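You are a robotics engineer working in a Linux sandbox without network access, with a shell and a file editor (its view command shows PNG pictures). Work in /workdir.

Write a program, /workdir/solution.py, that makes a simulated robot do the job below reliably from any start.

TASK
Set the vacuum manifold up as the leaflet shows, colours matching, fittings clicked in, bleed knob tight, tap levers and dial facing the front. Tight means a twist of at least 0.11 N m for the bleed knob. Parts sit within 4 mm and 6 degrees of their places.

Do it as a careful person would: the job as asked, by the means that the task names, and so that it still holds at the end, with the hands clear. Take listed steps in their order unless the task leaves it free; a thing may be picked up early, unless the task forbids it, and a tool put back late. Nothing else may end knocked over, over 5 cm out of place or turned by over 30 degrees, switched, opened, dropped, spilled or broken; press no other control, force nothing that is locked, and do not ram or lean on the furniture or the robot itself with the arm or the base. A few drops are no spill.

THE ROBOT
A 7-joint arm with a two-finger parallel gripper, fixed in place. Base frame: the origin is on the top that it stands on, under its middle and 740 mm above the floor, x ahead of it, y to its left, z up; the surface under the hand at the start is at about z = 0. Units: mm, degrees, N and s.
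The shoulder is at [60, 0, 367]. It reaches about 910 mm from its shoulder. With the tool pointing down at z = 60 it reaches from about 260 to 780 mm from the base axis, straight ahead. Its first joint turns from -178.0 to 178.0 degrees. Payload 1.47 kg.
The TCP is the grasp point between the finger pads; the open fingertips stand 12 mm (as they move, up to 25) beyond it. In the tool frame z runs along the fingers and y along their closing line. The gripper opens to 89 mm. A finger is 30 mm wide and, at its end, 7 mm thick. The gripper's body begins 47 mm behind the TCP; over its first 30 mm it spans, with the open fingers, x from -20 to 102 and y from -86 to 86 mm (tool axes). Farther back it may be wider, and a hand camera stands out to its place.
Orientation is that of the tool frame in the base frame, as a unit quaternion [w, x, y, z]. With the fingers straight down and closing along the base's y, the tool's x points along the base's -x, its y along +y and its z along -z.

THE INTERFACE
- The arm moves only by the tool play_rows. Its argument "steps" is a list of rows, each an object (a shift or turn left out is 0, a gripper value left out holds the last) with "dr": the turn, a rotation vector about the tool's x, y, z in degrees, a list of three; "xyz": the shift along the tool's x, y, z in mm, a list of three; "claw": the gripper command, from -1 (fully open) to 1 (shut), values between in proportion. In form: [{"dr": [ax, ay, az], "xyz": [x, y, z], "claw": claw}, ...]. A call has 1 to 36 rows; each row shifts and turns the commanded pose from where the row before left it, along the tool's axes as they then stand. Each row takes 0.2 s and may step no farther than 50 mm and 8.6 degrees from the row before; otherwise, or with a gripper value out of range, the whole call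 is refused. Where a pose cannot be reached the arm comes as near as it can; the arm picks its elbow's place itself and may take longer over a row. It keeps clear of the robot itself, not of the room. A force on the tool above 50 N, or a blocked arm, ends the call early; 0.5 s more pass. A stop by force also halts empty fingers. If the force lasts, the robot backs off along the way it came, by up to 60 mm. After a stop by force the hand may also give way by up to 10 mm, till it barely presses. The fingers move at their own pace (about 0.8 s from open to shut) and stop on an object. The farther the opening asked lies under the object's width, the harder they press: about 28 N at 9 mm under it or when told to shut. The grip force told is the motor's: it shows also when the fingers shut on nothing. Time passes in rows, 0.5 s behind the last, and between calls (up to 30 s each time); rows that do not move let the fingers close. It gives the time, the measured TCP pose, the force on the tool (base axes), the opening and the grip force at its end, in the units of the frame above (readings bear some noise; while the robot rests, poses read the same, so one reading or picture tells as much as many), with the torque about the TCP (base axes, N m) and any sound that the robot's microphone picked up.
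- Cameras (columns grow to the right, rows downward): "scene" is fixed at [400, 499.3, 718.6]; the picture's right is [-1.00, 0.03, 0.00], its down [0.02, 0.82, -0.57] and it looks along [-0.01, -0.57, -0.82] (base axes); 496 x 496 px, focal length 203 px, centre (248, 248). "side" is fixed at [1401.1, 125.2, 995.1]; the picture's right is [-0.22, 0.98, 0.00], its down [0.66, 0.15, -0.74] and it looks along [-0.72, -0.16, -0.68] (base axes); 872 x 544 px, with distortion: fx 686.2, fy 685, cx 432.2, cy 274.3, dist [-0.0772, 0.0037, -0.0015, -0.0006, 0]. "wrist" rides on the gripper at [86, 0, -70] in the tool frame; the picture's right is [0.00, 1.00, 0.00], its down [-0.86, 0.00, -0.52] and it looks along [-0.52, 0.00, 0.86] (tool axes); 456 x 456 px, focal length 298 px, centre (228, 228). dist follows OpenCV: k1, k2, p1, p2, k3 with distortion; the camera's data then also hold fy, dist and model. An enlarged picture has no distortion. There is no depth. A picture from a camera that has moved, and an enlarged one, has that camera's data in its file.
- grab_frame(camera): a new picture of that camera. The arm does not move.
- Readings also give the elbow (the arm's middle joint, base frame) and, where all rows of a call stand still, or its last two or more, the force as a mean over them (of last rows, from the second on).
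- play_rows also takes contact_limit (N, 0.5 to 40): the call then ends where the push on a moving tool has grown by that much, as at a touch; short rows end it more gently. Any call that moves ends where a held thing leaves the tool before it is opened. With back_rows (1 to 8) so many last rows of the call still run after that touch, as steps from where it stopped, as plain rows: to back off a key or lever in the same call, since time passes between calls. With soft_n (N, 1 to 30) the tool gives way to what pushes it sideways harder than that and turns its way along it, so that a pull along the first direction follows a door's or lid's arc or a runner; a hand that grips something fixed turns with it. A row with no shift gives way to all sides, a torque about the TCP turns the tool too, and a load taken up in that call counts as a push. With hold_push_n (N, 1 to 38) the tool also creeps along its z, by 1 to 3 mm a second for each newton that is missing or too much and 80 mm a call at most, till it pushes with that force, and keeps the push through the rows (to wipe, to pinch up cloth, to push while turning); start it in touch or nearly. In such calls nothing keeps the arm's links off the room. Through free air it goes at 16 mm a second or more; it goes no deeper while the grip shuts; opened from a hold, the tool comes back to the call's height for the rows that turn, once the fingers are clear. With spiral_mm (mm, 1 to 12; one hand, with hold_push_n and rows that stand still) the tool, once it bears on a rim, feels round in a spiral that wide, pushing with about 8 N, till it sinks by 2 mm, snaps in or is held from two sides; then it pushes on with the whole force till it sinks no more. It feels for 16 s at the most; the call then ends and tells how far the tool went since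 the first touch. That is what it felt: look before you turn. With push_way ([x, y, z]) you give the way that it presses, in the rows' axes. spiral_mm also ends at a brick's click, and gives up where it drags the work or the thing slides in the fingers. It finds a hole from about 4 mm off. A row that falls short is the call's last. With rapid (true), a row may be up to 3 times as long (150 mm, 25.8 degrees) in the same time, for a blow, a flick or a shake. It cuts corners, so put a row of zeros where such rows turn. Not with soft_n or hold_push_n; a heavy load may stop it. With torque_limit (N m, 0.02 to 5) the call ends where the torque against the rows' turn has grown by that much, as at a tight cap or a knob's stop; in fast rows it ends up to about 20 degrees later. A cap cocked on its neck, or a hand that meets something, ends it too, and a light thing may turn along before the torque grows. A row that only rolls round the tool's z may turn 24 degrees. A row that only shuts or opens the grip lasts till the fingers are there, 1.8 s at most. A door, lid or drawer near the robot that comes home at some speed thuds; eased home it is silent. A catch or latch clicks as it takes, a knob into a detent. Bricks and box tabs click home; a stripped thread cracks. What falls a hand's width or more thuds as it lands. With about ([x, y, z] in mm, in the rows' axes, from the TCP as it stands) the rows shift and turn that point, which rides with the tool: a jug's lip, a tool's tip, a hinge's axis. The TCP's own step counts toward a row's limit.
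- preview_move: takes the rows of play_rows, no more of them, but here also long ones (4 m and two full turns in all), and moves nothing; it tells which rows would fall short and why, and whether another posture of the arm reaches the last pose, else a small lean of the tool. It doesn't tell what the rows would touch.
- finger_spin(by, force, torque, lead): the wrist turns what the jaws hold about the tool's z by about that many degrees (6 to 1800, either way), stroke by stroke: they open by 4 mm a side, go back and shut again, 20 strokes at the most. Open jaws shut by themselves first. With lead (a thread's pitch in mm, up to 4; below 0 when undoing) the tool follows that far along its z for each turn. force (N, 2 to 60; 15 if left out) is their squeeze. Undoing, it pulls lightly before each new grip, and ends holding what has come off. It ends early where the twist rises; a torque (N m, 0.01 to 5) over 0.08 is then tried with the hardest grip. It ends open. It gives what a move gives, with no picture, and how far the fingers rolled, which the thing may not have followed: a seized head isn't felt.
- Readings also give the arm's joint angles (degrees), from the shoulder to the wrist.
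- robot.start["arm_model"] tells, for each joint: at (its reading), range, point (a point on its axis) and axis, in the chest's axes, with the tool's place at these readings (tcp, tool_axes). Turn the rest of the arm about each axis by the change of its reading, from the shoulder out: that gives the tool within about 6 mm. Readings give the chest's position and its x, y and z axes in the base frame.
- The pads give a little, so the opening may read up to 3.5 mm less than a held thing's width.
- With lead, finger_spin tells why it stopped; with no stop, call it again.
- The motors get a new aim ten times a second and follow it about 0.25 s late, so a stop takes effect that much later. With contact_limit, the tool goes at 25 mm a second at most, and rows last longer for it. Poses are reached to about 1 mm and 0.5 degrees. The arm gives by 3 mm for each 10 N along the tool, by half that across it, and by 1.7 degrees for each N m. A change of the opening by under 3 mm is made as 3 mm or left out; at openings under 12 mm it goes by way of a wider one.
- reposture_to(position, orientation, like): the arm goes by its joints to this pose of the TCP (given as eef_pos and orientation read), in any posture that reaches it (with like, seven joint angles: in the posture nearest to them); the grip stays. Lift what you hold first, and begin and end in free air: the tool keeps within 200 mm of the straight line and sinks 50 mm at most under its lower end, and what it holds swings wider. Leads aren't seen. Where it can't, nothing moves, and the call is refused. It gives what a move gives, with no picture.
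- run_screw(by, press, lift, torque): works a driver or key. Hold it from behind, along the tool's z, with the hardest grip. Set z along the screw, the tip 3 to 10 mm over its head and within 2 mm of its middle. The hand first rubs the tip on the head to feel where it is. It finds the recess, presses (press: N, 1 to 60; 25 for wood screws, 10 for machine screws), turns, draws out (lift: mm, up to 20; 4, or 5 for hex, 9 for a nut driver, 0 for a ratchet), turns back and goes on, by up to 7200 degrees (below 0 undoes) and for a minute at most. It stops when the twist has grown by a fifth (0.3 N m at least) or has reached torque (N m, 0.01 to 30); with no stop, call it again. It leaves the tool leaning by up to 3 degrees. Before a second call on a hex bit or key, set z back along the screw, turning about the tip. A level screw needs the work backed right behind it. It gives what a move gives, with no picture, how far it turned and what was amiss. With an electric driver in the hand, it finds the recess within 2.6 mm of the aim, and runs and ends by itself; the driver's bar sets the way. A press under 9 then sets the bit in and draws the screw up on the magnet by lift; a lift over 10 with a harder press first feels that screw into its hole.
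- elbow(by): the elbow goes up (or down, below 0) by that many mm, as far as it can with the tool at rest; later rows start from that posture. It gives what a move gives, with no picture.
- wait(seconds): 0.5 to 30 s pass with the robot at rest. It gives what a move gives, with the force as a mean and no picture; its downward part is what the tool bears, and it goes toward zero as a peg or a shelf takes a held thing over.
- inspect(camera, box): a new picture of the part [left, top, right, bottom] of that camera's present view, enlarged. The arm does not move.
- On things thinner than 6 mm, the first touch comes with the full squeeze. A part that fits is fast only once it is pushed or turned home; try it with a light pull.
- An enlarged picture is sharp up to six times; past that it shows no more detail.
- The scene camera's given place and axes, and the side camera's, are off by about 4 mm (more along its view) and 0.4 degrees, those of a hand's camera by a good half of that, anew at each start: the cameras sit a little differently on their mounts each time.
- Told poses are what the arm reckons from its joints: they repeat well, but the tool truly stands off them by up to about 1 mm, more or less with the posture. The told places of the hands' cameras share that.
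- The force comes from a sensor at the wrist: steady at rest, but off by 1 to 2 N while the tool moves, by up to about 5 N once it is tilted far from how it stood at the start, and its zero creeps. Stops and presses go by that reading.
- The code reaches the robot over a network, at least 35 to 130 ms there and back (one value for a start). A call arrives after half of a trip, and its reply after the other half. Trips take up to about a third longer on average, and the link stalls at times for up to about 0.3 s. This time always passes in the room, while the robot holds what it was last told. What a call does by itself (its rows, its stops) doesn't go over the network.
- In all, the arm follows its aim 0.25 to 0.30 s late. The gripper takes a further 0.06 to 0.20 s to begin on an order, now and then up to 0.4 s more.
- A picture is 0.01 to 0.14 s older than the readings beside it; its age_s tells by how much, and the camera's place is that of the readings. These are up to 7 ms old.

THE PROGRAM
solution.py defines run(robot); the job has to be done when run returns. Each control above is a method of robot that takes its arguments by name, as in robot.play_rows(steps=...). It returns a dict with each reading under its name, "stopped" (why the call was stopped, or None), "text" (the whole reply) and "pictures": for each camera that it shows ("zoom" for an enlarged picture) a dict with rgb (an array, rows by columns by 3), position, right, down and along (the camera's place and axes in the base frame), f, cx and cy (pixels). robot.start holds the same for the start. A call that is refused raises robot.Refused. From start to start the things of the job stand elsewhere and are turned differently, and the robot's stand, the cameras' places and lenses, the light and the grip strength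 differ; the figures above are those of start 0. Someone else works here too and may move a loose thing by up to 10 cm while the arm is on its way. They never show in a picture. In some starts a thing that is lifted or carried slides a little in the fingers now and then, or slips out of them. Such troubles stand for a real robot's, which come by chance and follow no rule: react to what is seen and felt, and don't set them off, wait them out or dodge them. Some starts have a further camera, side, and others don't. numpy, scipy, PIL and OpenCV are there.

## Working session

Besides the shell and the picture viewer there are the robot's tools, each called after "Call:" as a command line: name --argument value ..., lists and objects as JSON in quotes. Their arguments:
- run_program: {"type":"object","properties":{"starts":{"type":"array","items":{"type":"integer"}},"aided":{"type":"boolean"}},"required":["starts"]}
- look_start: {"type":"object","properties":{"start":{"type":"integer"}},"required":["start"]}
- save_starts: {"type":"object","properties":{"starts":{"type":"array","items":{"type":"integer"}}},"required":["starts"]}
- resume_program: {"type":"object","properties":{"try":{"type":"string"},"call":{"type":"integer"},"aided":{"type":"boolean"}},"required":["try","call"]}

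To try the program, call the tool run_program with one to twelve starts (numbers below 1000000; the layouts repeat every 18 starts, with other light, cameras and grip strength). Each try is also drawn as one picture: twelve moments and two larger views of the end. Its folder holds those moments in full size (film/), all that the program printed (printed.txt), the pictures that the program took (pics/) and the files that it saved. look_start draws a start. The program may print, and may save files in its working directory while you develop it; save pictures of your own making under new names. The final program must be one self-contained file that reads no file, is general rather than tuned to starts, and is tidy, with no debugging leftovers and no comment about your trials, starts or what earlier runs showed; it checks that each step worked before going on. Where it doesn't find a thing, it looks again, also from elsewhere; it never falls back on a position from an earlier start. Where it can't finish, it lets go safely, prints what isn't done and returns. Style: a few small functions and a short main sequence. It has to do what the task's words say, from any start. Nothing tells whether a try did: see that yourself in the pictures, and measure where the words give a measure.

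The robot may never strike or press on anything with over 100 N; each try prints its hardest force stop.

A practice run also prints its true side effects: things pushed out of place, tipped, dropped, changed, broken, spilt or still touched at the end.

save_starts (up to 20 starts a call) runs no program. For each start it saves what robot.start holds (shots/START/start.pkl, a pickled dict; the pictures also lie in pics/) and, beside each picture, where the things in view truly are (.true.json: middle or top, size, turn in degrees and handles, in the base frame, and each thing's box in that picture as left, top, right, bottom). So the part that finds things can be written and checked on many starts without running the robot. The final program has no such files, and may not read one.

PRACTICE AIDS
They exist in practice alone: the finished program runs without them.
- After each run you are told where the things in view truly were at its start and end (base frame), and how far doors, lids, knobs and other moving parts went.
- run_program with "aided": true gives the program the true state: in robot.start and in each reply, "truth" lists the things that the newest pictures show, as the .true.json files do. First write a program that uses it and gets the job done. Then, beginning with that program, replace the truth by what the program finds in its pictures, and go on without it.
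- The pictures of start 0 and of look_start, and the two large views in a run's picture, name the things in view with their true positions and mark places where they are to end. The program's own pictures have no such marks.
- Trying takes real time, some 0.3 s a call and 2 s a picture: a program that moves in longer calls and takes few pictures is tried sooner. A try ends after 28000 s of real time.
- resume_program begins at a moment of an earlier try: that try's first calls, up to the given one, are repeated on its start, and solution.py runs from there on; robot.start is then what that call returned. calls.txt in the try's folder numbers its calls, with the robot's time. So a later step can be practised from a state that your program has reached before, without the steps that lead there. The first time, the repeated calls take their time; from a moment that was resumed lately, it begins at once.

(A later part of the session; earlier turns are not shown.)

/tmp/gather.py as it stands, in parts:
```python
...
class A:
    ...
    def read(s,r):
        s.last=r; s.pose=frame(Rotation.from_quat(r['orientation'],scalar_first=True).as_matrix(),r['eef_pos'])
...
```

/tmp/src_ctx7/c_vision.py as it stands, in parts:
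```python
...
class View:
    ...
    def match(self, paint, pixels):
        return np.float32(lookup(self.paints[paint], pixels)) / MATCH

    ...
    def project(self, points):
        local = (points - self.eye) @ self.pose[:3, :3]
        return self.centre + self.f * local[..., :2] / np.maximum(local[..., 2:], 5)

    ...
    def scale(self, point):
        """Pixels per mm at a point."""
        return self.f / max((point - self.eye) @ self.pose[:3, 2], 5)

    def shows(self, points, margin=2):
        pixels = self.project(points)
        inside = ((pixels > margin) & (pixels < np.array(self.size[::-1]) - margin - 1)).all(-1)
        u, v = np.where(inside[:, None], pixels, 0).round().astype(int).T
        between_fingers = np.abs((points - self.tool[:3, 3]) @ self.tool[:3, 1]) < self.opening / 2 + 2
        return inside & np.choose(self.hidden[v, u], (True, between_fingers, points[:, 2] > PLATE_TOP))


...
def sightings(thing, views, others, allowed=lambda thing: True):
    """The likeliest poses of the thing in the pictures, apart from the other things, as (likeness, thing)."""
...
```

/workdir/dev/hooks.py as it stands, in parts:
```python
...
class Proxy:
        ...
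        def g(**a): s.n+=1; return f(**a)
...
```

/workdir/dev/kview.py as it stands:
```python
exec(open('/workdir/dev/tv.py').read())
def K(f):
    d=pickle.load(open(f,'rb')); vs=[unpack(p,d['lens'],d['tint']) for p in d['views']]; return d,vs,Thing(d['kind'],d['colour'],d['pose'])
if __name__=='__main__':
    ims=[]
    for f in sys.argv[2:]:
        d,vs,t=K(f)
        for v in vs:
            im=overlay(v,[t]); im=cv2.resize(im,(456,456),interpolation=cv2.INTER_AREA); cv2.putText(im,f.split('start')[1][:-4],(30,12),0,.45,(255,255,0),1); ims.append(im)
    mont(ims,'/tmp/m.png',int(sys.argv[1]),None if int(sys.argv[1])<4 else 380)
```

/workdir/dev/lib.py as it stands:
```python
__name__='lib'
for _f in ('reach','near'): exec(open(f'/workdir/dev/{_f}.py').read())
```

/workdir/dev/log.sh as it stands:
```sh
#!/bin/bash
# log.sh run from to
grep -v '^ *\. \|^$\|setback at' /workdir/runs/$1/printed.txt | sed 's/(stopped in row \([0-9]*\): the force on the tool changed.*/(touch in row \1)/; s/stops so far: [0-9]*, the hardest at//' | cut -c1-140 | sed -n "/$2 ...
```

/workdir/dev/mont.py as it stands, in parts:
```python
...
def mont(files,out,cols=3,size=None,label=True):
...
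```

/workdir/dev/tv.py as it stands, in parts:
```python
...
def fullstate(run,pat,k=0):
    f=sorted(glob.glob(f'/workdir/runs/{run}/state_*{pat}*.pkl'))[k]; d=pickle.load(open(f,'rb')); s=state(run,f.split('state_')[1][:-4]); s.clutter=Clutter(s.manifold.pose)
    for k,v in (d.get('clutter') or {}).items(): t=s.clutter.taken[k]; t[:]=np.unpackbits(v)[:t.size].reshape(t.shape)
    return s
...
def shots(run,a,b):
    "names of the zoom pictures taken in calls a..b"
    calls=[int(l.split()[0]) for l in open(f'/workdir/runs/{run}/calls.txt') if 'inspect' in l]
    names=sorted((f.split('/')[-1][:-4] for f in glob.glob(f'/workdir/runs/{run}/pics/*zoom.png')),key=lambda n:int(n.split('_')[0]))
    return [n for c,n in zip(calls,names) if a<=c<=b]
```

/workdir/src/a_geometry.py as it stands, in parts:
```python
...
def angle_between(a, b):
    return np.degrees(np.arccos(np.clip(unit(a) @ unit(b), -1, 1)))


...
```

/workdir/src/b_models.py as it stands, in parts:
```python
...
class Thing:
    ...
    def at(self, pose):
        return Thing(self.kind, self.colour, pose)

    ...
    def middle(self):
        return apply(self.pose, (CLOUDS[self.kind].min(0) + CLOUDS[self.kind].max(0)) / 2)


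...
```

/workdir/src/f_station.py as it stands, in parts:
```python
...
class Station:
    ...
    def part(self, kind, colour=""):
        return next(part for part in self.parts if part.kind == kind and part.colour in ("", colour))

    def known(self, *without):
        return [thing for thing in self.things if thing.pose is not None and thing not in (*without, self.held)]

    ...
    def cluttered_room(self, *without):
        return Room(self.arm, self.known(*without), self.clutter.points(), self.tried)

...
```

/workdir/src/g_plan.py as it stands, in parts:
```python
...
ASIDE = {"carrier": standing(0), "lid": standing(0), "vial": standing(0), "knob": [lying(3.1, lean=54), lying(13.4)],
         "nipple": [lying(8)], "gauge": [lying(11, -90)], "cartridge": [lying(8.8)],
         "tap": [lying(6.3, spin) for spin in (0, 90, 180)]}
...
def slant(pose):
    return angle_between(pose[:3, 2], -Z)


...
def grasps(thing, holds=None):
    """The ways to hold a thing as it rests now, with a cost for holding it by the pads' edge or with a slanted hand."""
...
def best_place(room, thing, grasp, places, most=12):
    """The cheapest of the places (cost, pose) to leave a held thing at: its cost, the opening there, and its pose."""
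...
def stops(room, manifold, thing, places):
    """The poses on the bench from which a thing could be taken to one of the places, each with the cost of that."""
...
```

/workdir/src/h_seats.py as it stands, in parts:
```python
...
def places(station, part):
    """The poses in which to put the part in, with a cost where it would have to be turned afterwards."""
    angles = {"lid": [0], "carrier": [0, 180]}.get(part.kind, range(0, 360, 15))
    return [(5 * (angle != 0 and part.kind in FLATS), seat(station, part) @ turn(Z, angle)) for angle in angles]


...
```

View /tmp/m.png

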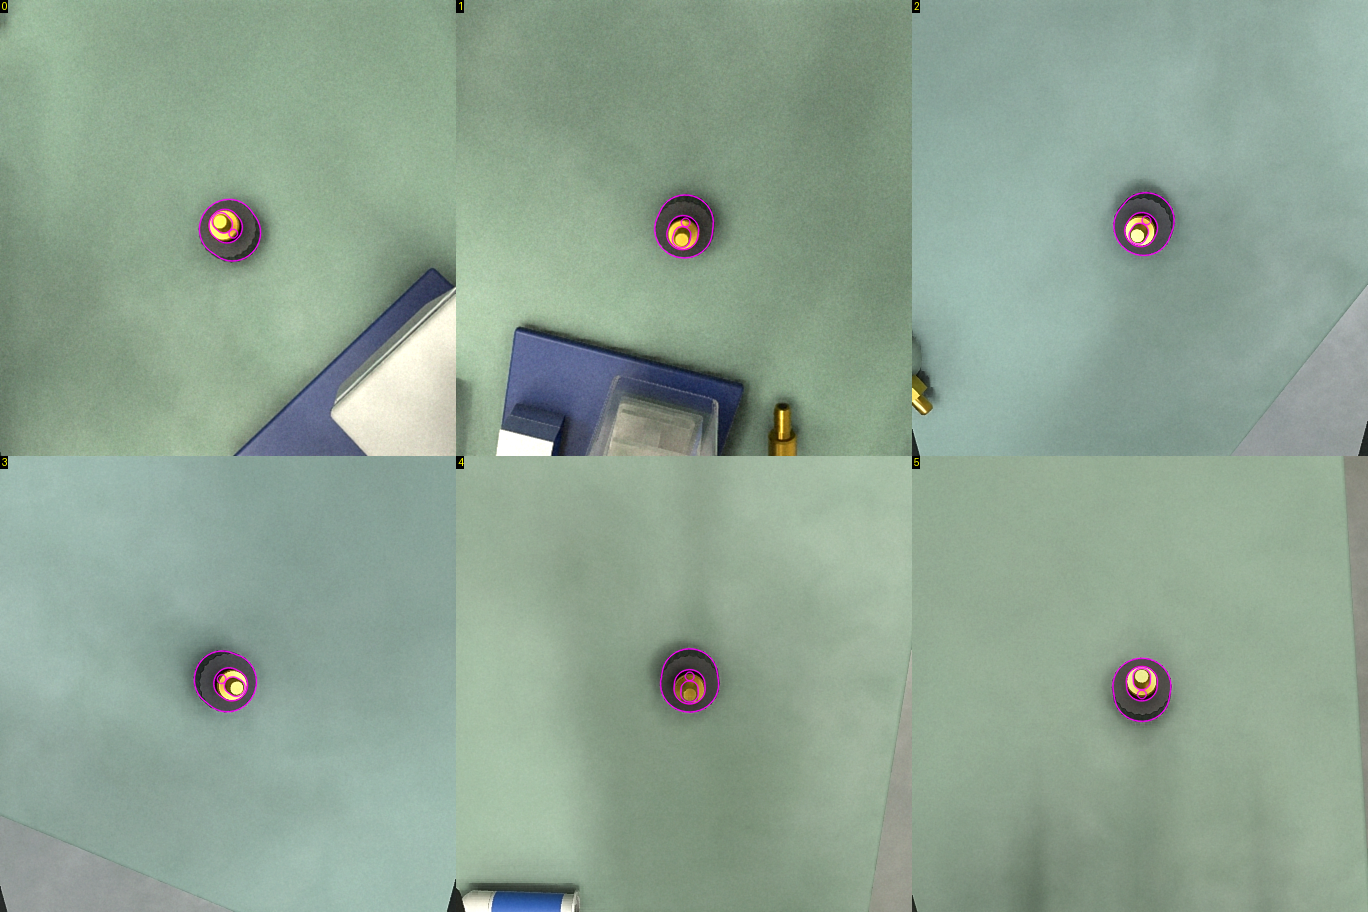

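```bash
cd /workdir; cat > /tmp/a2.py <<'E'
exec(open('/workdir/dev/lib.py').read())
for n in (15,):
    run=f'041_start{n}'
    s=fullstate(run,'nipple'); k=s.part('knob')
    room,goals=s.cluttered_room(k),places(s,k)
    print(sorted((round(c,1),round(slant(k.pose@g.tool))) for c,g in grasps(k))[::12])
    S=list(stops(room,s.manifold,k,goals))
    print([(round(c,1),round(angle_between(p[:3,2],Z))) for c,p in S])
    for rest in ASIDE['knob']:
        print(sorted((round(c+best_place(room,k,g,goals)[0],1),round(slant(rest@g.tool))) for c,g in grasps(k.at(rest)))[:10])
E
OMP_NUM_THREADS=1 python3 -u /tmp/a2.py
```

```text
[(np.float64(1.3), 0), (np.float64(1.3), 0), (np.float64(1.5), 0), (np.float64(1.5), 0), (np.float64(1.5), 0), (np.float64(1.5), 0), (np.float64(1.8), 0), (np.float64(1.8), 0), (np.float64(1.8), 0), (np.float64(1.8), 0)]
[(np.float64(2.4), 54), (np.float64(2.4), 54), (np.float64(2.2), 54), (np.float64(1.9), 54), (np.float64(1.9), 54), (np.float64(1.8), 54), (np.float64(1.7), 54), (np.float64(1.7), 54), (np.float64(1.8), 54), (np.float64(1.9), 54), (np.float64(2.1), 54), (np.float64(2.4), 54), (np.float64(2.5), 54), (np.float64(2.7), 54), (np.float64(2.8), 54), (np.float64(2.8), 54), (np.float64(2.8), 54), (np.float64(2.7), 54), (np.float64(2.4), 54), (np.float64(1.9), 54), (np.float64(2.3), 54), (np.float64(2.0), 54), (np.float64(1.7), 54), (np.float64(2.1), 54), (np.float64(2.5), 54), (np.float64(2.4), 54), (np.float64(2.1), 54), (np.float64(1.9), 54), (np.float64(1.8), 54), (np.float64(2.0), 54), (np.float64(2.2), 54), (np.float64(2.1), 54), (np.float64(1.8), 54), (np.float64(1.9), 54), (np.float64(2.0), 54), (np.float64(2.4), 54), (np.float64(2.3), 54), (np.float64(2.5), 54), (np.float64(2.7), 54), (np.float64(2.8), 54), (np.float64(2.7), 54), (np.float64(2.3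), 54), (np.float64(2.0), 54), (np.float64(2.2), 54), (np.float64(2.3), 54), (np.float64(2.2), 54), (np.float64(1.7), 54), (np.float64(2.2), 54), (np.float64(8.1), 90), (np.float64(7.0), 90), (np.float64(4.9), 90), (np.float64(4.6), 90), (np.float64(4.5), 90), (np.float64(4.4), 90), (np.float64(4.4), 90), (np.float64(4.4), 90), (np.float64(4.4), 90), (np.float64(4.6), 90), (np.float64(4.7), 90), (np.float64(6.3), 90), (np.float64(4.4), 90), (np.float64(4.4), 90), (np.float64(7.1), 90), (np.float64(6.2), 90), (np.float64(4.7), 90), (np.float64(4.5), 90), (np.float64(4.4), 90), (np.float64(4.6), 90), (np.float64(4.6), 90), (np.float64(4.6), 90), (np.float64(5.7), 90), (np.float64(5.7), 90), (np.float64(4.9), 90), (np.float64(4.6), 90), (np.float64(4.4), 90)]
[(np.float64(1.7), 38), (np.float64(1.7), 38), (np.float64(1.9), 30), (np.float64(1.9), 38), (np.float64(1.9), 38), (np.float64(1.9), 45), (np.float64(2.0), 30), (np.float64(2.0), 52), (np.float64(2.1), 8), (np.float64(2.1), 15)]
[(np.float64(4.4), 38), (np.float64(4.4), 38), (np.float64(5.5), 60), (np.float64(5.7), 60), (np.float64(5.8), 60), (np.float64(5.8), 62), (np.float64(5.8), 62), (np.float64(5.9), 61), (np.float64(6.0), 61), (np.float64(6.1), 61)]
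```

```bash
cd /workdir; for n in 1 12 17; do echo "=========== $n"; dev/log.sh 041_start$n '^red tap' 'FAILED red tap' 50 | grep -v "host lid"; done
```

```text
=========== 1
red tap #945 direct slants 0 0 w 22 36  lik 0.85 at [270. -27.  28.]
    hover lik 0.81 shown 1.00
DROPPED red tap at [  15. -280.    0.] {'snap', 'thud'}
Trying again: dropped on purpose.
red tap #989 DETOUR slants 0 0 w 22 36  lik 0.86 at [  21. -274.    4.]
    hover lik 0.85 shown 1.00
    held 0.40 SLID [ 2.  -0.6  8.8] 0.56
red tap #1029 DETOUR slants 0 0 w 22 36  lik 0.89 at [ 135. -282.    5.]
    hover lik 0.86 shown 1.00
Trying again: the fingers cannot get at the red tap.
red tap #1083 DETOUR slants 0 0 w 22 36  lik 0.88 at [ 134. -282.    4.]
    hover lik 0.85 shown 1.00
Trying again: the fingers cannot get at the red tap.
Trying again: the fingers cannot get at the red tap.
Trying again: the fingers cannot get at the red tap.
Trying again: the fingers cannot get at the red tap.
Trying again: the fingers cannot get at the red tap.
Trying again: the fingers cannot get at the red tap.
FAILED red tap
=========== 12
red tap #909 direct slants 0 0 w 22 36  lik 0.82 at [242.  30.  27.]
    hover lik 0.79 shown 1.00
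DROPPED red tap at [ 120. -280.   -0.] {'snap', 'thud'}
Trying again: dropped on purpose.
red tap #951 direct slants 52 38 w 22 36  lik 0.87 at [ 203. -200.    6.]
    hover lik 0.85 shown 1.00
    held 0.44 SLID [ 2.3 -2.   3.1] 0.61
    held 0.57 
    down [1.  0.2 8.6] F [-0.2 -1.1  0.7] w 23.1 row 4: touch
    down [-1.2 -2.   1.6] F [-0.1 -0.5  1. ] w 22.8 row 4: touch
    seen [-0.6 -1.8  1.5 -0.3  0.8 -5.4] lik 0.77 2
    pushed to 1.5 lean [ 0. -0.  0.] SNAP
    seen [-0.1 -1.9  0.1 -0.1 -0.9 -7.5] lik 0.85 2
    turned [ 0.  -0.1 -0.2] F [-4.1 -2.9  4.8] w 22.8 
    seen [ 1.   0.1  0.8  0.4 -1.8 -7.6] lik 0.80 2
    turned [ 0.9 -1.   0.1] F [-0.2 -1.   0.2] w 22.8 row 1: the torque grew by the amount asked
    seen [ 0.4 -0.5  0.4 -0.1 -1.  -8. ] lik 0.87 2
    turned [-1.  -1.2 -0.2] F [ 0.4  0.4 -0.4] w 22.8 row 2: the torque grew by the amount asked
    seen [ 0.5 -1.5  0.2 -0.2 -0.7 -8.7] lik 0.87 2
    turned [-0.8 -0.6 -0. ] F [ 0.5 -0.1 -0.3] w 22.8 row 2: the torque grew by the amount asked
    seen [ 0.7 -1.2  0.7  0.1 -1.7 -7.9] lik 0.83 2
    turned [ 0.2 -0.3 -0.3] F [-2.3 -3.6  1.4] w 22.8 
    seen [ 0.3  0.6  0.4  0.  -1.1 -7.8] lik 0.85 2
    turned [-0.3  0.2  0.5] F [-1.7 -4.5 -0.4] w 22.8 
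    seen [ 0.3  0.4  0.4 -0.  -1.3 -8.3] lik 0.86 2
    turned [-0.3  0.1 -0.2] F [-4.5 -2.6  4.1] w 22.8 
    seen [ 0.7  0.   0.8  0.2 -1.6 -7.7] lik 0.84 2
    turned [-0.4 -0.2 -0.1] F [-3.1 -3.5  0. ] w 22.8 
FAILED red tap
=========== 17
red tap #1429 direct slants 0 0 w 22 36  lik 0.84 at [236.  24.  28.]
    hover lik 0.88 shown 1.00
DROPPED red tap at [-255.    5.    0.] {'thud', 'snap'}
Trying again: dropped on purpose.
red tap #1472 direct slants 0 0 w 22 36  lik 0.54 at [-312.   -1.   27.]
    hover lik 0.34 shown 1.00
Trying again: the red tap has moved.
red tap #1498 direct slants 8 8 w 12.6 26.6  lik 0.55 at [-313.   -1.   27.]
    hover lik 0.08 shown 1.00
Trying again: the red tap has moved.
red tap #1523 direct slants 8 8 w 12.6 26.6  lik 0.53 at [-312.   -1.   27.]
    hover lik 0.22 shown 1.00
Trying again: the red tap has moved.
red tap #1547 direct slants 30 30 w 22 36  lik 0.54 at [-312.   -1.   27.]
    hover lik 0.21 shown 1.00
Trying again: the red tap has moved.
red tap #1572 direct slants 30 30 w 22 36  lik 0.53 at [-312.   -1.   27.]
    hover lik 0.75 shown 1.00
Trying again: the fingers did not shut on the red tap as they should.
red tap #1596 direct slants 8 8 w 12.6 26.6  lik 0.56 at [-325.   -0.   27.]
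    hover lik 0.66 shown 1.00
Trying again: the fingers did not shut on the red tap as they should.
red tap #1623 direct slants 8 8 w 12.6 26.6  lik 0.56 at [-326.   -1.   27.]
    hover lik 0.23 shown 1.00
Trying again: the red tap has moved.
red tap #1648 direct slants 30 30 w 12.6 26.6  lik 0.56 at [-325.   -1.   27.]
    hover lik 0.18 shown 1.00
Trying again: the red tap has moved.
red tap #1674 direct slants 15 15 w 12.6 26.6  lik 0.54 at [-325.   -0.   27.]
    hover lik 0.68 shown 1.00
Trying again: the fingers did not shut on the red tap as they should.
red tap #1697 direct slants 30 30 w 12.6 26.6  lik 0.55 at [-326.   -1.   27.]
    hover lik 0.06 shown 1.00
Trying again: the red tap has moved.
FAILED red tap
```

```bash
cd /workdir; echo 4; dev/log.sh 041_start4 '^red vial' 'FAILED red vial' 30 | grep -v "host "; dev/log.sh 041_start4 '^lid' 'FAILED lid' 40 | grep -v "host "; echo 10; dev/log.sh 041_start10 '^gauge' 'FAILED gauge' 40 | grep -v "host "
```

```text
4
red vial #170 direct slants 0 0 w 18.6 32.6  lik 0.83 at [ 113. -255.   30.]
    hover lik 0.96 shown 1.00
DROPPED red vial at [-300.   95.   -0.] {'thud'}
Trying again: dropped on purpose.
    seen [0. 0. 0. 0. 0. 0.] lik 0.00 2
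Trying again: the red vial is nowhere to be seen.
    seen [0. 0. 0. 0. 0. 0.] lik 0.00 2
Trying again: the red vial is nowhere to be seen.
    seen [0. 0. 0. 0. 0. 0.] lik 0.00 2
Trying again: the red vial is nowhere to be seen.
    seen [0. 0. 0. 0. 0. 0.] lik 0.00 2
Trying again: the red vial is nowhere to be seen.
    seen [0. 0. 0. 0. 0. 0.] lik 0.00 2
Trying again: the red vial is nowhere to be seen.
    seen [0. 0. 0. 0. 0. 0.] lik 0.00 2
Trying again: the red vial is nowhere to be seen.
    seen [0. 0. 0. 0. 0. 0.] lik 0.00 2
Trying again: the red vial is nowhere to be seen.
    seen [0. 0. 0. 0. 0. 0.] lik 0.00 2
Trying again: the red vial is nowhere to be seen.
    seen [0. 0. 0. 0. 0. 0.] lik 0.00 2
lid #1090 direct slants 0 0 w 58 72  lik 0.92 at [-199.   -3.   32.]
    hover lik 0.96 shown 0.85
DROPPED lid at [ 345. -280.    0.] set()
Trying again: dropped on purpose.
    seen [  2.3  -0.2 -18.7   0.    0.   -0. ] lik 0.16 2
Trying again: the lid is nowhere to be seen.
    seen [  1.6   0.2 -20.4  -0.    0.2   0.1] lik 0.17 2
Trying again: the lid is nowhere to be seen.
    seen [  1.8   0.1 -19.9   0.    0.2   0.2] lik 0.17 2
Trying again: the lid is nowhere to be seen.
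    seen [  1.8   0.2 -19.6   0.    0.3   0.2] lik 0.17 2
Trying again: the lid is nowhere to be seen.
    seen [  1.8   0.  -20.1   0.    0.2   0.1] lik 0.17 2
Trying again: the lid is nowhere to be seen.
    seen [  1.6   0.  -20.3  -0.    0.1   0.1] lik 0.17 2
Trying again: the lid is nowhere to be seen.
    seen [  2.1   0.1 -20.1  -0.    0.1   0.1] lik 0.17 2
Trying again: the lid is nowhere to be seen.
    seen [  1.9  -0.1 -20.4   0.    0.1   0.1] lik 0.17 2
Trying again: the lid is nowhere to be seen.
    seen [  1.8  -0.2 -19.8   0.    0.3   0.2] lik 0.17 2
Trying again: the lid is nowhere to be seen.
    seen [  2.   -0.1 -20.    0.    0.1   0.1] lik 0.17 2
Trying again: the lid is nowhere to be seen.
FAILED lid
10
gauge #793 DETOUR slants 0 0 w 40 54  lik 0.83 at [ 247. -187.   11.]
    hover lik 0.82 shown 1.00
    held 0.42 SLID [-1.3  0.8  0.5] 0.78
gauge #833 direct slants 52 38 w 40 54  lik 0.82 at [  92. -280.   11.]
    hover lik 0.79 shown 1.00
DROPPED gauge at [  60. -280.   -0.] {'snap', 'thud'}
Trying again: dropped on purpose.
    seen [-3.5  4.5  3.2  8.   5.4 -0.7] lik 0.42 2
    seen [ -2.5   3.8   4.6   6.1   5.4 -18.7] lik 0.40 2
Trying again: the gauge is not seen in its hole.
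    seen [-5.3  5.1  3.5  8.   7.6 -1.6] lik 0.42 2
Trying again: the gauge is nowhere to be seen.
    seen [ 2.6  4.3  3.9  6.6 -4.4 16.4] lik 0.39 2
Trying again: the gauge is nowhere to be seen.
    seen [-0.9  4.4  6.5  8.2 -1.4 18.6] lik 0.38 2
Trying again: the gauge is nowhere to be seen.
    seen [ 2.9  4.5  4.1  6.9 -5.1 17. ] lik 0.40 2
Trying again: the gauge is nowhere to be seen.
    seen [ 0.6  4.6  5.2  7.5 -1.9 17.2] lik 0.38 2
Trying again: the gauge is nowhere to be seen.
    seen [  2.3   2.    5.5   5.2  -1.5 -17.2] lik 0.37 2
Trying again: the gauge is nowhere to be seen.
    seen [-4.1  4.6  2.5  7.7  6.1 -0.7] lik 0.42 2
Trying again: the gauge is nowhere to be seen.
FAILED gauge
```

```bash
cd /workdir; ls runs/041_start4 | grep -v "^k\|^v\|^state" ; ls runs/041_start4/state*; ls runs/041_start10/state*; cat > /tmp/a3.py <<'E'
exec(open('/workdir/dev/lib.py').read())
from PIL import Image
ims=[]
for run,a,b,cnt in (('041_start4',1100,1125,2),('041_start10',845,870,2),('041_start17',1440,1472,2)):
    names=shots(run,a,b); print(run,names)
    for name in (names[2:4] if run!='041_start17' else names[-2:]):
        ims.append(np.array(Image.open(f'/workdir/runs/{run}/pics/{name}.png').convert('RGB')))
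mont(ims,'/tmp/m.png',3,456)
E
rm -f /tmp/m.png; OMP_NUM_THREADS=1 python3 -u /tmp/a3.py
```

```text
calls.txt
film
film.png
pics
printed.txt
solution.py
runs/041_start4/state_0071_carrier.pkl
runs/041_start4/state_0140_carrier_over.pkl
runs/041_start4/state_0154_red_vial.pkl
runs/041_start4/state_0951_yellow_vial.pkl
runs/041_start4/state_0986_yellow_vial_over.pkl
runs/041_start4/state_0991_green_vial.pkl
runs/041_start4/state_1024_green_vial_over.pkl
runs/041_start4/state_1032_blue_vial.pkl
runs/041_start4/state_1066_blue_vial_over.pkl
runs/041_start4/state_1074_lid.pkl
runs/041_start4/state_1884_knob.pkl
runs/041_start4/state_1922_knob_over.pkl
runs/041_start4/state_2052_nipple.pkl
runs/041_start4/state_2130_nipple_over.pkl
runs/041_start4/state_2169_gauge.pkl
runs/041_start4/state_2244_gauge_over.pkl
runs/041_start10/state_0071_carrier.pkl
runs/041_start10/state_0099_carrier_over.pkl
runs/041_start10/state_0115_red_vial.pkl
runs/041_start10/state_0184_red_vial_over.pkl
runs/041_start10/state_0189_yellow_vial.pkl
runs/041_start10/state_0222_yellow_vial_over.pkl
runs/041_start10/state_0230_green_vial.pkl
runs/041_start10/state_0350_green_vial_over.pkl
runs/041_start10/state_0358_blue_vial.pkl
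runs/041_start10/state_0393_blue_vial_over.pkl
runs/041_start10/state_0398_lid.pkl
runs/041_start10/state_0430_lid_over.pkl
runs/041_start10/state_0442_knob.pkl
runs/041_start10/state_0513_knob_over.pkl
runs/041_start10/state_0650_nipple.pkl
runs/041_start10/state_0729_nipple_over.pkl
runs/041_start10/state_0773_gauge.pkl
runs/041_start10/state_1511_red_tap.pkl
runs/041_start10/state_1630_red_tap_over.pkl
runs/041_start10/state_1697_yellow_tap.pkl
runs/041_start10/state_1732_yellow_tap_over.pkl
runs/041_start10/state_1774_green_tap.pkl
runs/041_start10/state_1807_green_tap_over.pkl
runs/041_start10/state_1850_blue_tap.pkl
runs/041_start10/state_1972_blue_tap_over.pkl
runs/041_start10/state_2040_red_cartridge.pkl
runs/041_start10/state_2156_red_cartridge_over.pkl
runs/041_start10/state_2285_red_cartridge_over.pkl
runs/041_start10/state_2365_yellow_cartridge.pkl
runs/041_start10/state_2490_yellow_cartridge_over.pkl
runs/041_start10/state_2595_green_cartridge.pkl
runs/041_start10/state_2632_green_cartridge_over.pkl
runs/041_start10/state_2679_blue_cartridge.pkl
runs/041_start10/state_2756_blue_cartridge_over.pkl
041_start4 ['1168_zoom', '1171_zoom', '1177_zoom']
041_start10 ['919_zoom', '922_zoom', '926_zoom', '930_zoom']
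041_start17 ['1520_zoom', '1524_zoom', '1529_zoom', '1534_zoom', '1538_zoom', '1542_zoom']
```

View /tmp/m.png

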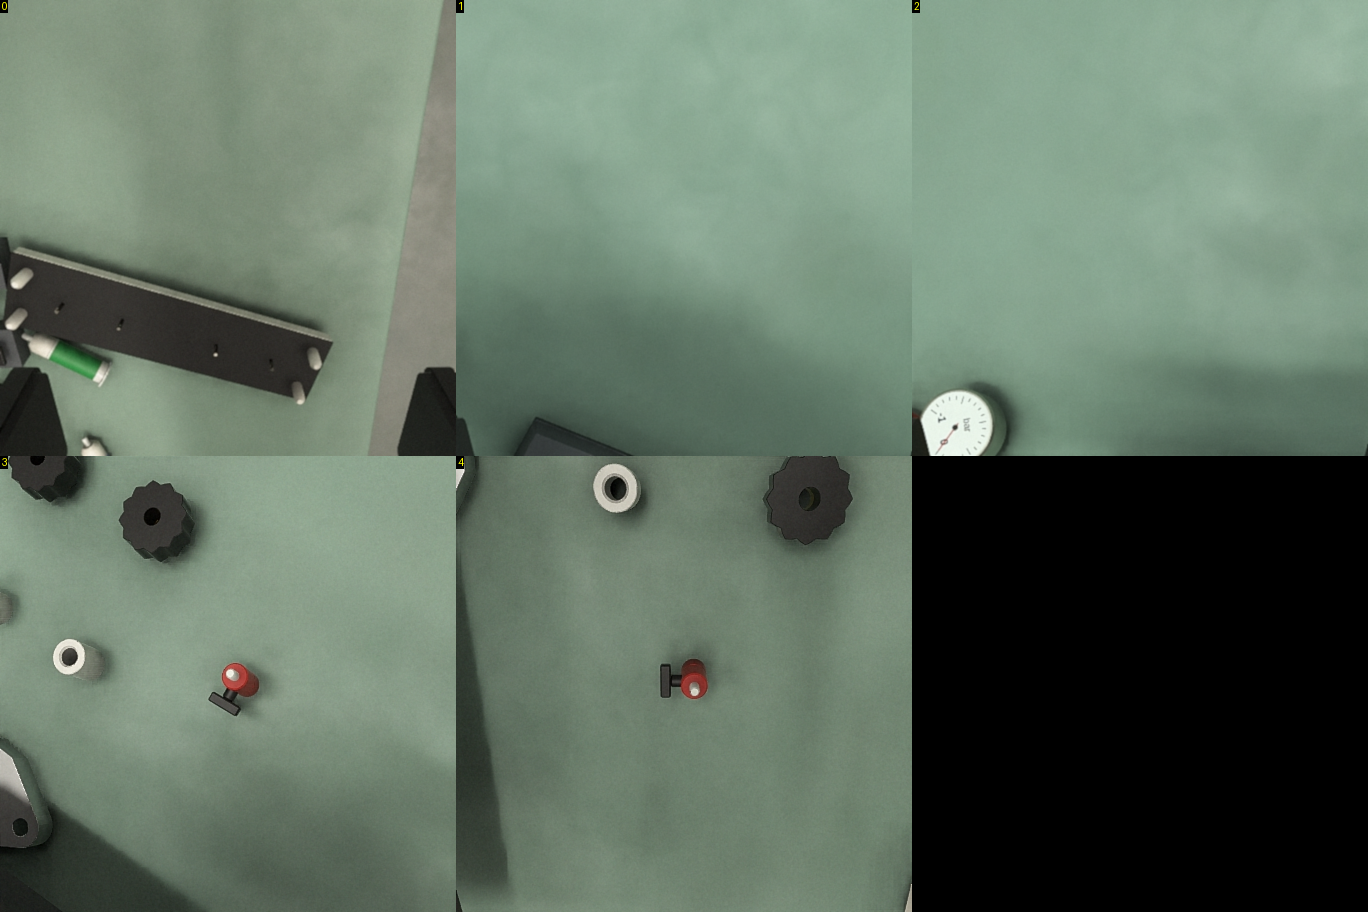

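```bash
cd /workdir; cat > /tmp/a3.py <<'E'
exec(open('/workdir/dev/lib.py').read())
from PIL import Image
run='041_start10'; s=fullstate(run,'gauge'); ims=[]; VS=[]
for name in shots(run,845,1100):
    v=pic(run,name,s.lens,s.tint); p=np.array([[578,117,15.]])
    if v.shows(p,40).all():
        u=v.project(p)[0]; r=int(70*v.scale(p[0])); im=cv2.getRectSubPix(np.uint8(np.clip(v.rgb,0,255)),(2*r,2*r),tuple(u)); ims.append(cv2.resize(im,(400,400))); VS.append((name,v))
        if len(ims)==6: break
g=Thing('gauge')
for name,v in VS:
    print(name,v.scale(p[0]).round(1),[(round(a,2),t.middle().round(),round(t.pose[2,1],1)) for a,t in sightings(g,[v],s.known(s.part('gauge')))[:3]])
mont(ims,'/tmp/m.png',3,400)
E
rm -f /tmp/m.png; OMP_NUM_THREADS=1 python3 -u /tmp/a3.py
```

```text
993_zoom 1.7 [(np.float64(0.51), array([585., 124.,  11.]), np.float64(-1.0)), (np.float64(0.51), array([604., 142.,  16.]), np.float64(-0.0)), (np.float64(0.51), array([585., 125.,  11.]), np.float64(1.0))]
998_zoom 2.1 [(np.float64(0.64), array([566., 116.,  11.]), np.float64(1.0)), (np.float64(0.6), array([565., 116.,  11.]), np.float64(-1.0)), (np.float64(0.58), array([566., 117.,  16.]), np.float64(-0.0))]
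1003_zoom 2.2 [(np.float64(0.69), array([573., 119.,  11.]), np.float64(1.0)), (np.float64(0.69), array([572., 118.,  11.]), np.float64(-1.0)), (np.float64(0.51), array([577., 127.,  16.]), np.float64(-0.0))]
1019_zoom 2.1 [(np.float64(0.65), array([567., 116.,  11.]), np.float64(1.0)), (np.float64(0.63), array([568., 116.,  11.]), np.float64(-1.0)), (np.float64(0.57), array([567., 120.,  16.]), np.float64(0.0))]
1023_zoom 2.2 [(np.float64(0.7), array([573., 119.,  11.]), np.float64(1.0)), (np.float64(0.68), array([574., 118.,  11.]), np.float64(-1.0)), (np.float64(0.52), array([578., 126.,  16.]), np.float64(0.0))]
1028_zoom 1.7 [(np.float64(0.67), array([574., 117.,  11.]), np.float64(1.0)), (np.float64(0.64), array([574., 117.,  11.]), np.float64(-1.0)), (np.float64(0.39), array([574., 112.,  16.]), np.float64(0.0))]
```

View /tmp/m.png

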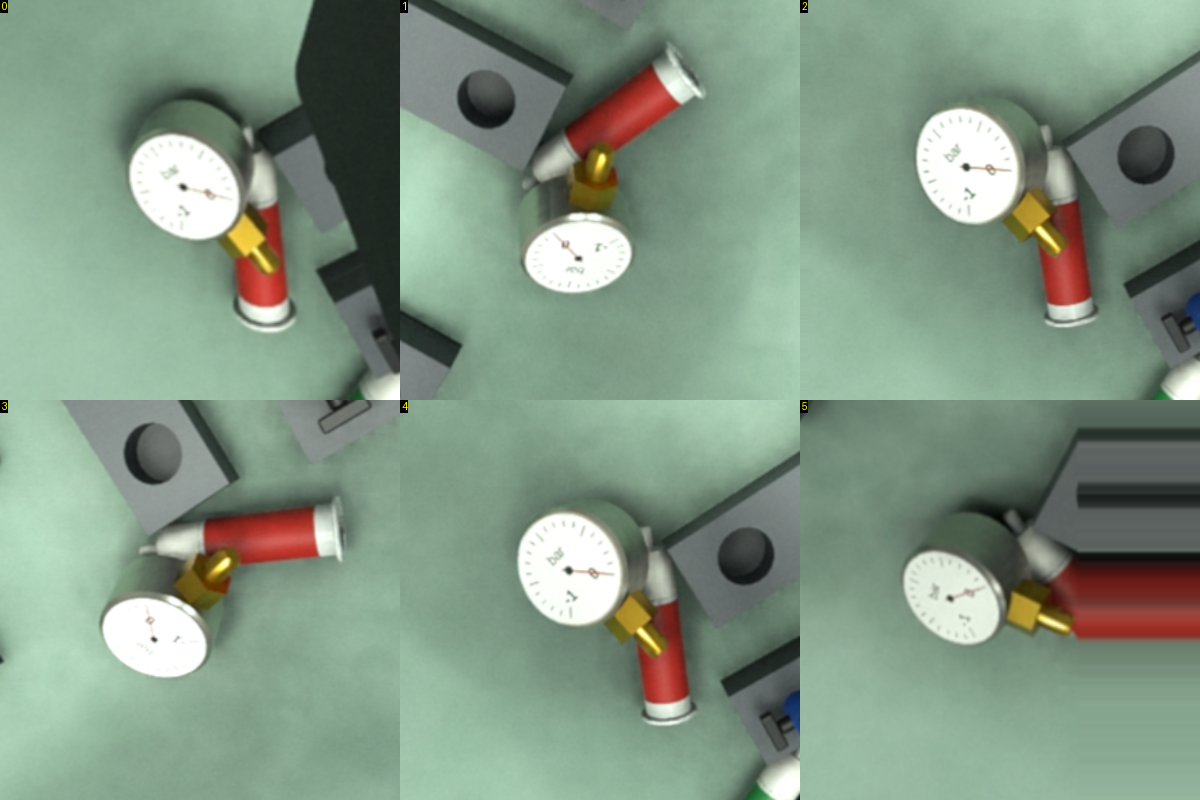

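```bash
cd /workdir; for n in 1 7 10 12 15 17; do echo "== $n"; grep -A6 "DROPPED.*vial" runs/041_start$n/printed.txt | grep "vial #" | cut -c1-120; done; ls runs/041_start1/k*vial*; python3 - <<'E'
import glob,re
for f in sorted(glob.glob('/workdir/runs/0[34][01789]_start*/printed.txt')):
    if f.split('/')[-2][:3] not in ('038','040','041'): continue
    cur=None; out=[]; seq=[]
    for l in open(f):
        m=re.match(r'(\w* ?\w+) #\d+ (direct|DETOUR) slants (\d+) (\d+) w ([\d.]+)',l)
        if m:
            if cur and seq: out.append(cur+':'+' '.join(seq))
            cur=m[1][0]+m[1][-3:]+f'({m[4]},{m[5]})' if ('tap' in m[1] or 'gauge' in m[1]) else None; seq=[]
        elif cur and l.startswith('    seen'):
            v=re.findall(r'-?\d+\.\d*',l); seq.append(v[5]+'/'+v[6][1:])
        elif cur and 'turned' in l: seq.append('T')
        elif cur and 'pushed to' in l: seq.append('P')
    if cur and seq: out.append(cur+':'+' '.join(seq))
    print(f.split('/')[-2],' | '.join(o[:75] for o in out))
E
```

```text
== 1
red vial #162 direct slants 0 0 w 18.6 32.6  lik 0.83 at [ 437. -280.   30.]
green vial #292 DETOUR slants 30 60 w 18.6 32.6  lik 0.86 at [ 448. -224.    9.]
== 7
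red vial #171 direct slants 0 0 w 18.6 32.6  lik 0.84 at [ 120. -277.   30.]
green vial #331 DETOUR slants 39 53 w 18.6 32.6  lik 0.91 at [  66. -309.    9.]
== 10
red vial #166 direct slants 0 0 w 18.6 32.6  lik 0.74 at [  60. -281.   30.]
green vial #293 DETOUR slants 60 30 w 18.6 32.6  lik 0.96 at [  83. -367.   10.]
== 12
green vial #256 direct slants 0 0 w 18.6 32.6  lik 0.92 at [ 121. -279.   30.]
== 15
green vial #239 direct slants 0 0 w 18.6 32.6  lik 0.91 at [ 301. -282.   30.]
== 17
red vial #177 DETOUR slants 30 59 w 18.6 62.6 SWIVEL 35 lik 0.90 at [ 389. -290.    9.]
green vial #356 DETOUR slants 60 30 w 18.6 32.6  lik 0.97 at [ 353. -227.    9.]
runs/041_start1/k0132_hover_red_vial.pkl
runs/041_start1/k0168_hover_red_vial.pkl
runs/041_start1/k0179_held_red_vial.pkl
runs/041_start1/k0211_hover_yellow_vial.pkl
runs/041_start1/k0221_held_yellow_vial.pkl
runs/041_start1/k0253_hover_green_vial.pkl
runs/041_start1/k0297_hover_green_vial.pkl
runs/041_start1/k0307_held_green_vial.pkl
runs/041_start1/k0338_hover_green_vial.pkl
runs/041_start1/k0348_held_green_vial.pkl
runs/041_start1/k0376_hover_blue_vial.pkl
runs/041_start1/k0386_held_blue_vial.pkl
038_start0 guge(52,40):149.1/.76 T 49.5/.75 T 0./.75 P 0.2/.77 | rtap(0,22):-0.6/.75 P -0.5/.80 | ytap(0,22):0.8/.79 P 0.6/.80 | gtap(0,22):0.4/.76 P -0.1/.76 | btap(0,22):-0.3/.75 P 0.4/.79
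038_start12 guge(38,40):-134.1/.69 T -33.8/.82 T -1./.80 P -1./.78 | rtap(0,22):1.3/.79 P 1.5/.80 | ytap(0,22):-0.6/.77 P 0.2/.83 | gtap(0,22):2.8/.80 P 1.5/.84 | btap(0,22):1.6/.79 P 1.4/.78
038_start16 guge(60,40):-135.2/.69 T -35.2/.82 T 0.1/.78 P 0.1/.78 | rtap(0,22):-1.2/.78 P -0.5/.82 | ytap(0,22):0.3/.82 P 0.4/.85 | gtap(0,22):1.8/.81 P 1.1/.80 | btap(0,22):-0./.83 P 0.3/.83
038_start17 guge(52,40):-163.3/.73 T -63./.81 T -0.3/.80 P -0.1/.79
038_start3 guge(52,40):-135.2/.67 T -35.3/.82 T -0.4/.77 P -0.3/.77 | rtap(0,22):-0.2/.77 P -0.1/.79 | ytap(0,22):-0.2/.80 P 0.9/.81 | gtap(0,22):1.1/.74 P 0.4/.77 | btap(0,22):1./.74 P 0.7/.77
038_start4 guge(38,40):-165.6/.64 T -65.6/.73 T 0.1/.78 P 0.1/.77 | rtap(0,22):-1.3/.83 P -1.4/.84 | ytap(0,22):-0.7/.83 P -0.5/.86 | gtap(0,22):0.1/.82 P 0.5/.84 | btap(0,22):0./.82 P 0.1/.85
038_start6 guge(52,40):-134.8/.72 T -34.7/.83 T -0./.79 P 0.1/.78 | rtap(0,22):0.1/.81 P 0.4/.86 | ytap(0,22):0.3/.81 P 0./.85 | gtap(0,22):-0.7/.80 P -0.5/.81 | btap(0,22):-0./.76 P 0.1/.81
038_start7 guge(52,40):-134.7/.68 T -35.3/.83 T 0.6/.77 P 0.8/.76 | rtap(0,22):0.6/.82 P 0.2/.85 | ytap(0,22):0.7/.83 P 0./.84 | gtap(0,22):-0./.79 P -0.1/.83 | btap(0,22):0.6/.81 P 0.7/.84
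040_start1 guge(38,40):150.4/.60 132./.61 147./.59 178.4/.61 -173.1/.60 140.4/.61 -166 | rtap(0,22):0.1/.80 P 0./.84 | ytap(0,22):1.8/.81 P 1.2/.85 | gtap(0,22):0.8/.84 P 0.3/.83 | btap(51,14.6):0.5/.81 T 0.1/.82 P -0.1/.82
040_start11 guge(52,40):-134.7/.71 T -34.4/.81 T -1.1/.78 P -0.2/.79 | rtap(0,22):0.4/.77 P -0.4/.87 | ytap(30,22):10.5/.79 T -0.1/.81 P -0.8/.87 | gtap(0,22):0.7/.83 P 0.6/.83 | btap(0,22):0.8/.80 P 0.2/.83
040_start13 guge(38,40):-135.6/.67 T -35.5/.83 T -0.2/.79 P -0.2/.78 | rtap(0,22):0.9/.77 P 0.8/.83 | ytap(0,22):0.3/.83 P 0.5/.85 | gtap(0,22):1./.79 P -0.1/.82 | btap(30,22):9./.82 T 1.2/.77 P 0.9/.79
040_start14 guge(45,40):135.1/.65 T 34.5/.80 T 0.2/.78 P 0.3/.79 | rtap(8,22):0.6/.77 P 0.4/.81 | ytap(8,22):-0.7/.80 P -0.6/.84 | gtap(8,12.6):0.3/.85 T 0.7/.84 P 0.7/.83 | btap(0,22):0./.85 P -0./.85
040_start2 guge(38,40):-134.5/.71 T -34.2/.83 T -0.3/.80 P -0.1/.80 | rtap(0,22):-0.1/.85 P -0.1/.87 | ytap(0,22):0.4/.84 P 0.4/.87 | gtap(0,22):1.6/.84 P 1.2/.85 | btap(38,22):9.7/.86 T -1.1/.84 P -1.5/.88
040_start5 guge(38,40):-134.8/.69 T -35.4/.83 T 0.2/.79 P 0.1/.79 | rtap(8,22):1./.85 P 1.3/.87 | ytap(0,22):-0.7/.81 P 0.5/.85 | gtap(0,22):0.2/.80 P 0.8/.83 | btap(0,22):-0.2/.80 P 0.5/.82
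040_start8 guge(52,40):149.8/.72 T 50./.71 T 0.4/.79 P 0.3/.78 | rtap(0,22):0.7/.79 P -0.1/.80 | ytap(0,22):-0.4/.80 P -1./.80 | gtap(30,22):8.1/.78 T -0./.79 P 0.3/.81 | btap(8,22):0.2/.80 P -0.4/.79
040_start9 guge(52,40):-134.7/.68 T -34.3/.76 T 1.6/.71 P 1.5/.71 | rtap(0,22):-3.2/.72 P -3.1/.75 | ytap(0,22):-1.2/.66 P 0.8/.68 | gtap(0,22):-0.4/.70 P -2.1/.70 | btap(0,22):-3.6/.68 P -3.4/.70
041_start1 guge(38,40):-136.6/.61 T -36.3/.74 T -0.7/.73 P -1.6/.73 | ytap(0,22):0.5/.78 P 0.9/.85 | gtap(0,22):1.1/.81 P 0.6/.85 | btap(52,14.6):3.9/.83 T 1.2/.79 P 0.5/.80
041_start10 guge(38,40):-0.7/.42 -18.7/.40 -1.6/.42 16.4/.39 18.6/.38 17./.40 17.2/.38  | rtap(29,22):-7.4/.79 T -0.6/.81 P -1./.81 | ytap(0,22):0./.82 P 0.1/.83 | gtap(0,22):1.4/.81 P 1.4/.83 | btap(30,22):-9.5/.80 T 0./.79 P 0.7/.79
041_start12 guge(51,22):134.4/.67 T 34.4/.79 T -0.8/.78 P -1.3/.78 | rtap(38,22):-5.4/.77 P -7.5/.85 T -7.6/.80 T -8./.87 T -8.7/.87 T -7.9/.83  | ytap(0,22):1.3/.77 P 1./.84 | gtap(0,22):2.6/.78 P 1.8/.80 | btap(0,22):2.9/.77 P 2.7/.79
041_start15 guge(38,40):-163.8/.65 T -63.5/.76 T 0./.73 P -0.1/.71 | rtap(0,22):-1.5/.82 P -1.2/.86 | ytap(0,22):-0.1/.86 P -0.4/.87 | gtap(0,22):-0.4/.84 P 0./.87 | btap(0,22):0.4/.85 P 0.7/.89
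041_start17 guge(52,40):-134.9/.70 T -34.6/.82 T 0.2/.79 P 0./.79 | ytap(0,22):-0.7/.83 P -0.9/.86 | gtap(0,22):0.1/.85 P 0.6/.88 | btap(0,22):0.4/.85 P 0.6/.87
041_start3 guge(52,40):-134.7/.70 T -34.6/.83 T 0.4/.77 P 0.4/.77 | rtap(0,22):0.2/.77 P 0.2/.79 | ytap(0,22):0.7/.78 P 0.9/.79 | gtap(0,22):1.1/.78 P 0.9/.77 | btap(30,22):8.8/.81 T -0.1/.75 P -0.4/.78
041_start4 guge(38,40):-135.4/.69 T -34.8/.80 T 0.6/.79 P 0.5/.79
041_start7 guge(52,40):-134.4/.72 T -34.4/.80 T -0.1/.77 P 0.1/.76 | rtap(0,22):0.5/.82 P 0.2/.86 | ytap(0,22):-0.8/.79 P 0.1/.84 | gtap(0,22):0.7/.81 P 0.6/.85 | btap(0,22):0.4/.80 P -0./.82
```

```bash
cd /workdir; ls runs/041_start{1,7,10,17}/k*hover*{red,green}_vial*; rm -f /tmp/m.png; OMP_NUM_THREADS=1 python3 dev/kview.py 4 $(for n in 1 7 10 17; do ls runs/041_start$n/k*hover_green_vial* | sed -n '2,3p'; done) $(ls runs/041_start17/k*hover_red_vial* | sed -n '2,3p')
```

```text
runs/041_start1/k0132_hover_red_vial.pkl
runs/041_start1/k0168_hover_red_vial.pkl
runs/041_start1/k0253_hover_green_vial.pkl
runs/041_start1/k0297_hover_green_vial.pkl
runs/041_start1/k0338_hover_green_vial.pkl
runs/041_start10/k0138_hover_red_vial.pkl
runs/041_start10/k0173_hover_red_vial.pkl
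runs/041_start10/k0255_hover_green_vial.pkl
runs/041_start10/k0297_hover_green_vial.pkl
runs/041_start10/k0339_hover_green_vial.pkl
runs/041_start17/k0135_hover_red_vial.pkl
runs/041_start17/k0183_hover_red_vial.pkl
runs/041_start17/k0227_hover_red_vial.pkl
runs/041_start17/k0315_hover_green_vial.pkl
runs/041_start17/k0360_hover_green_vial.pkl
runs/041_start17/k0403_hover_green_vial.pkl
runs/041_start17/k0468_hover_green_vial.pkl
runs/041_start17/k0526_hover_green_vial.pkl
runs/041_start17/k0653_hover_green_vial.pkl
runs/041_start17/k0707_hover_green_vial.pkl
runs/041_start17/k0837_hover_green_vial.pkl
runs/041_start7/k0143_hover_red_vial.pkl
runs/041_start7/k0178_hover_red_vial.pkl
runs/041_start7/k0295_hover_green_vial.pkl
runs/041_start7/k0339_hover_green_vial.pkl
runs/041_start7/k0378_hover_green_vial.pkl
```

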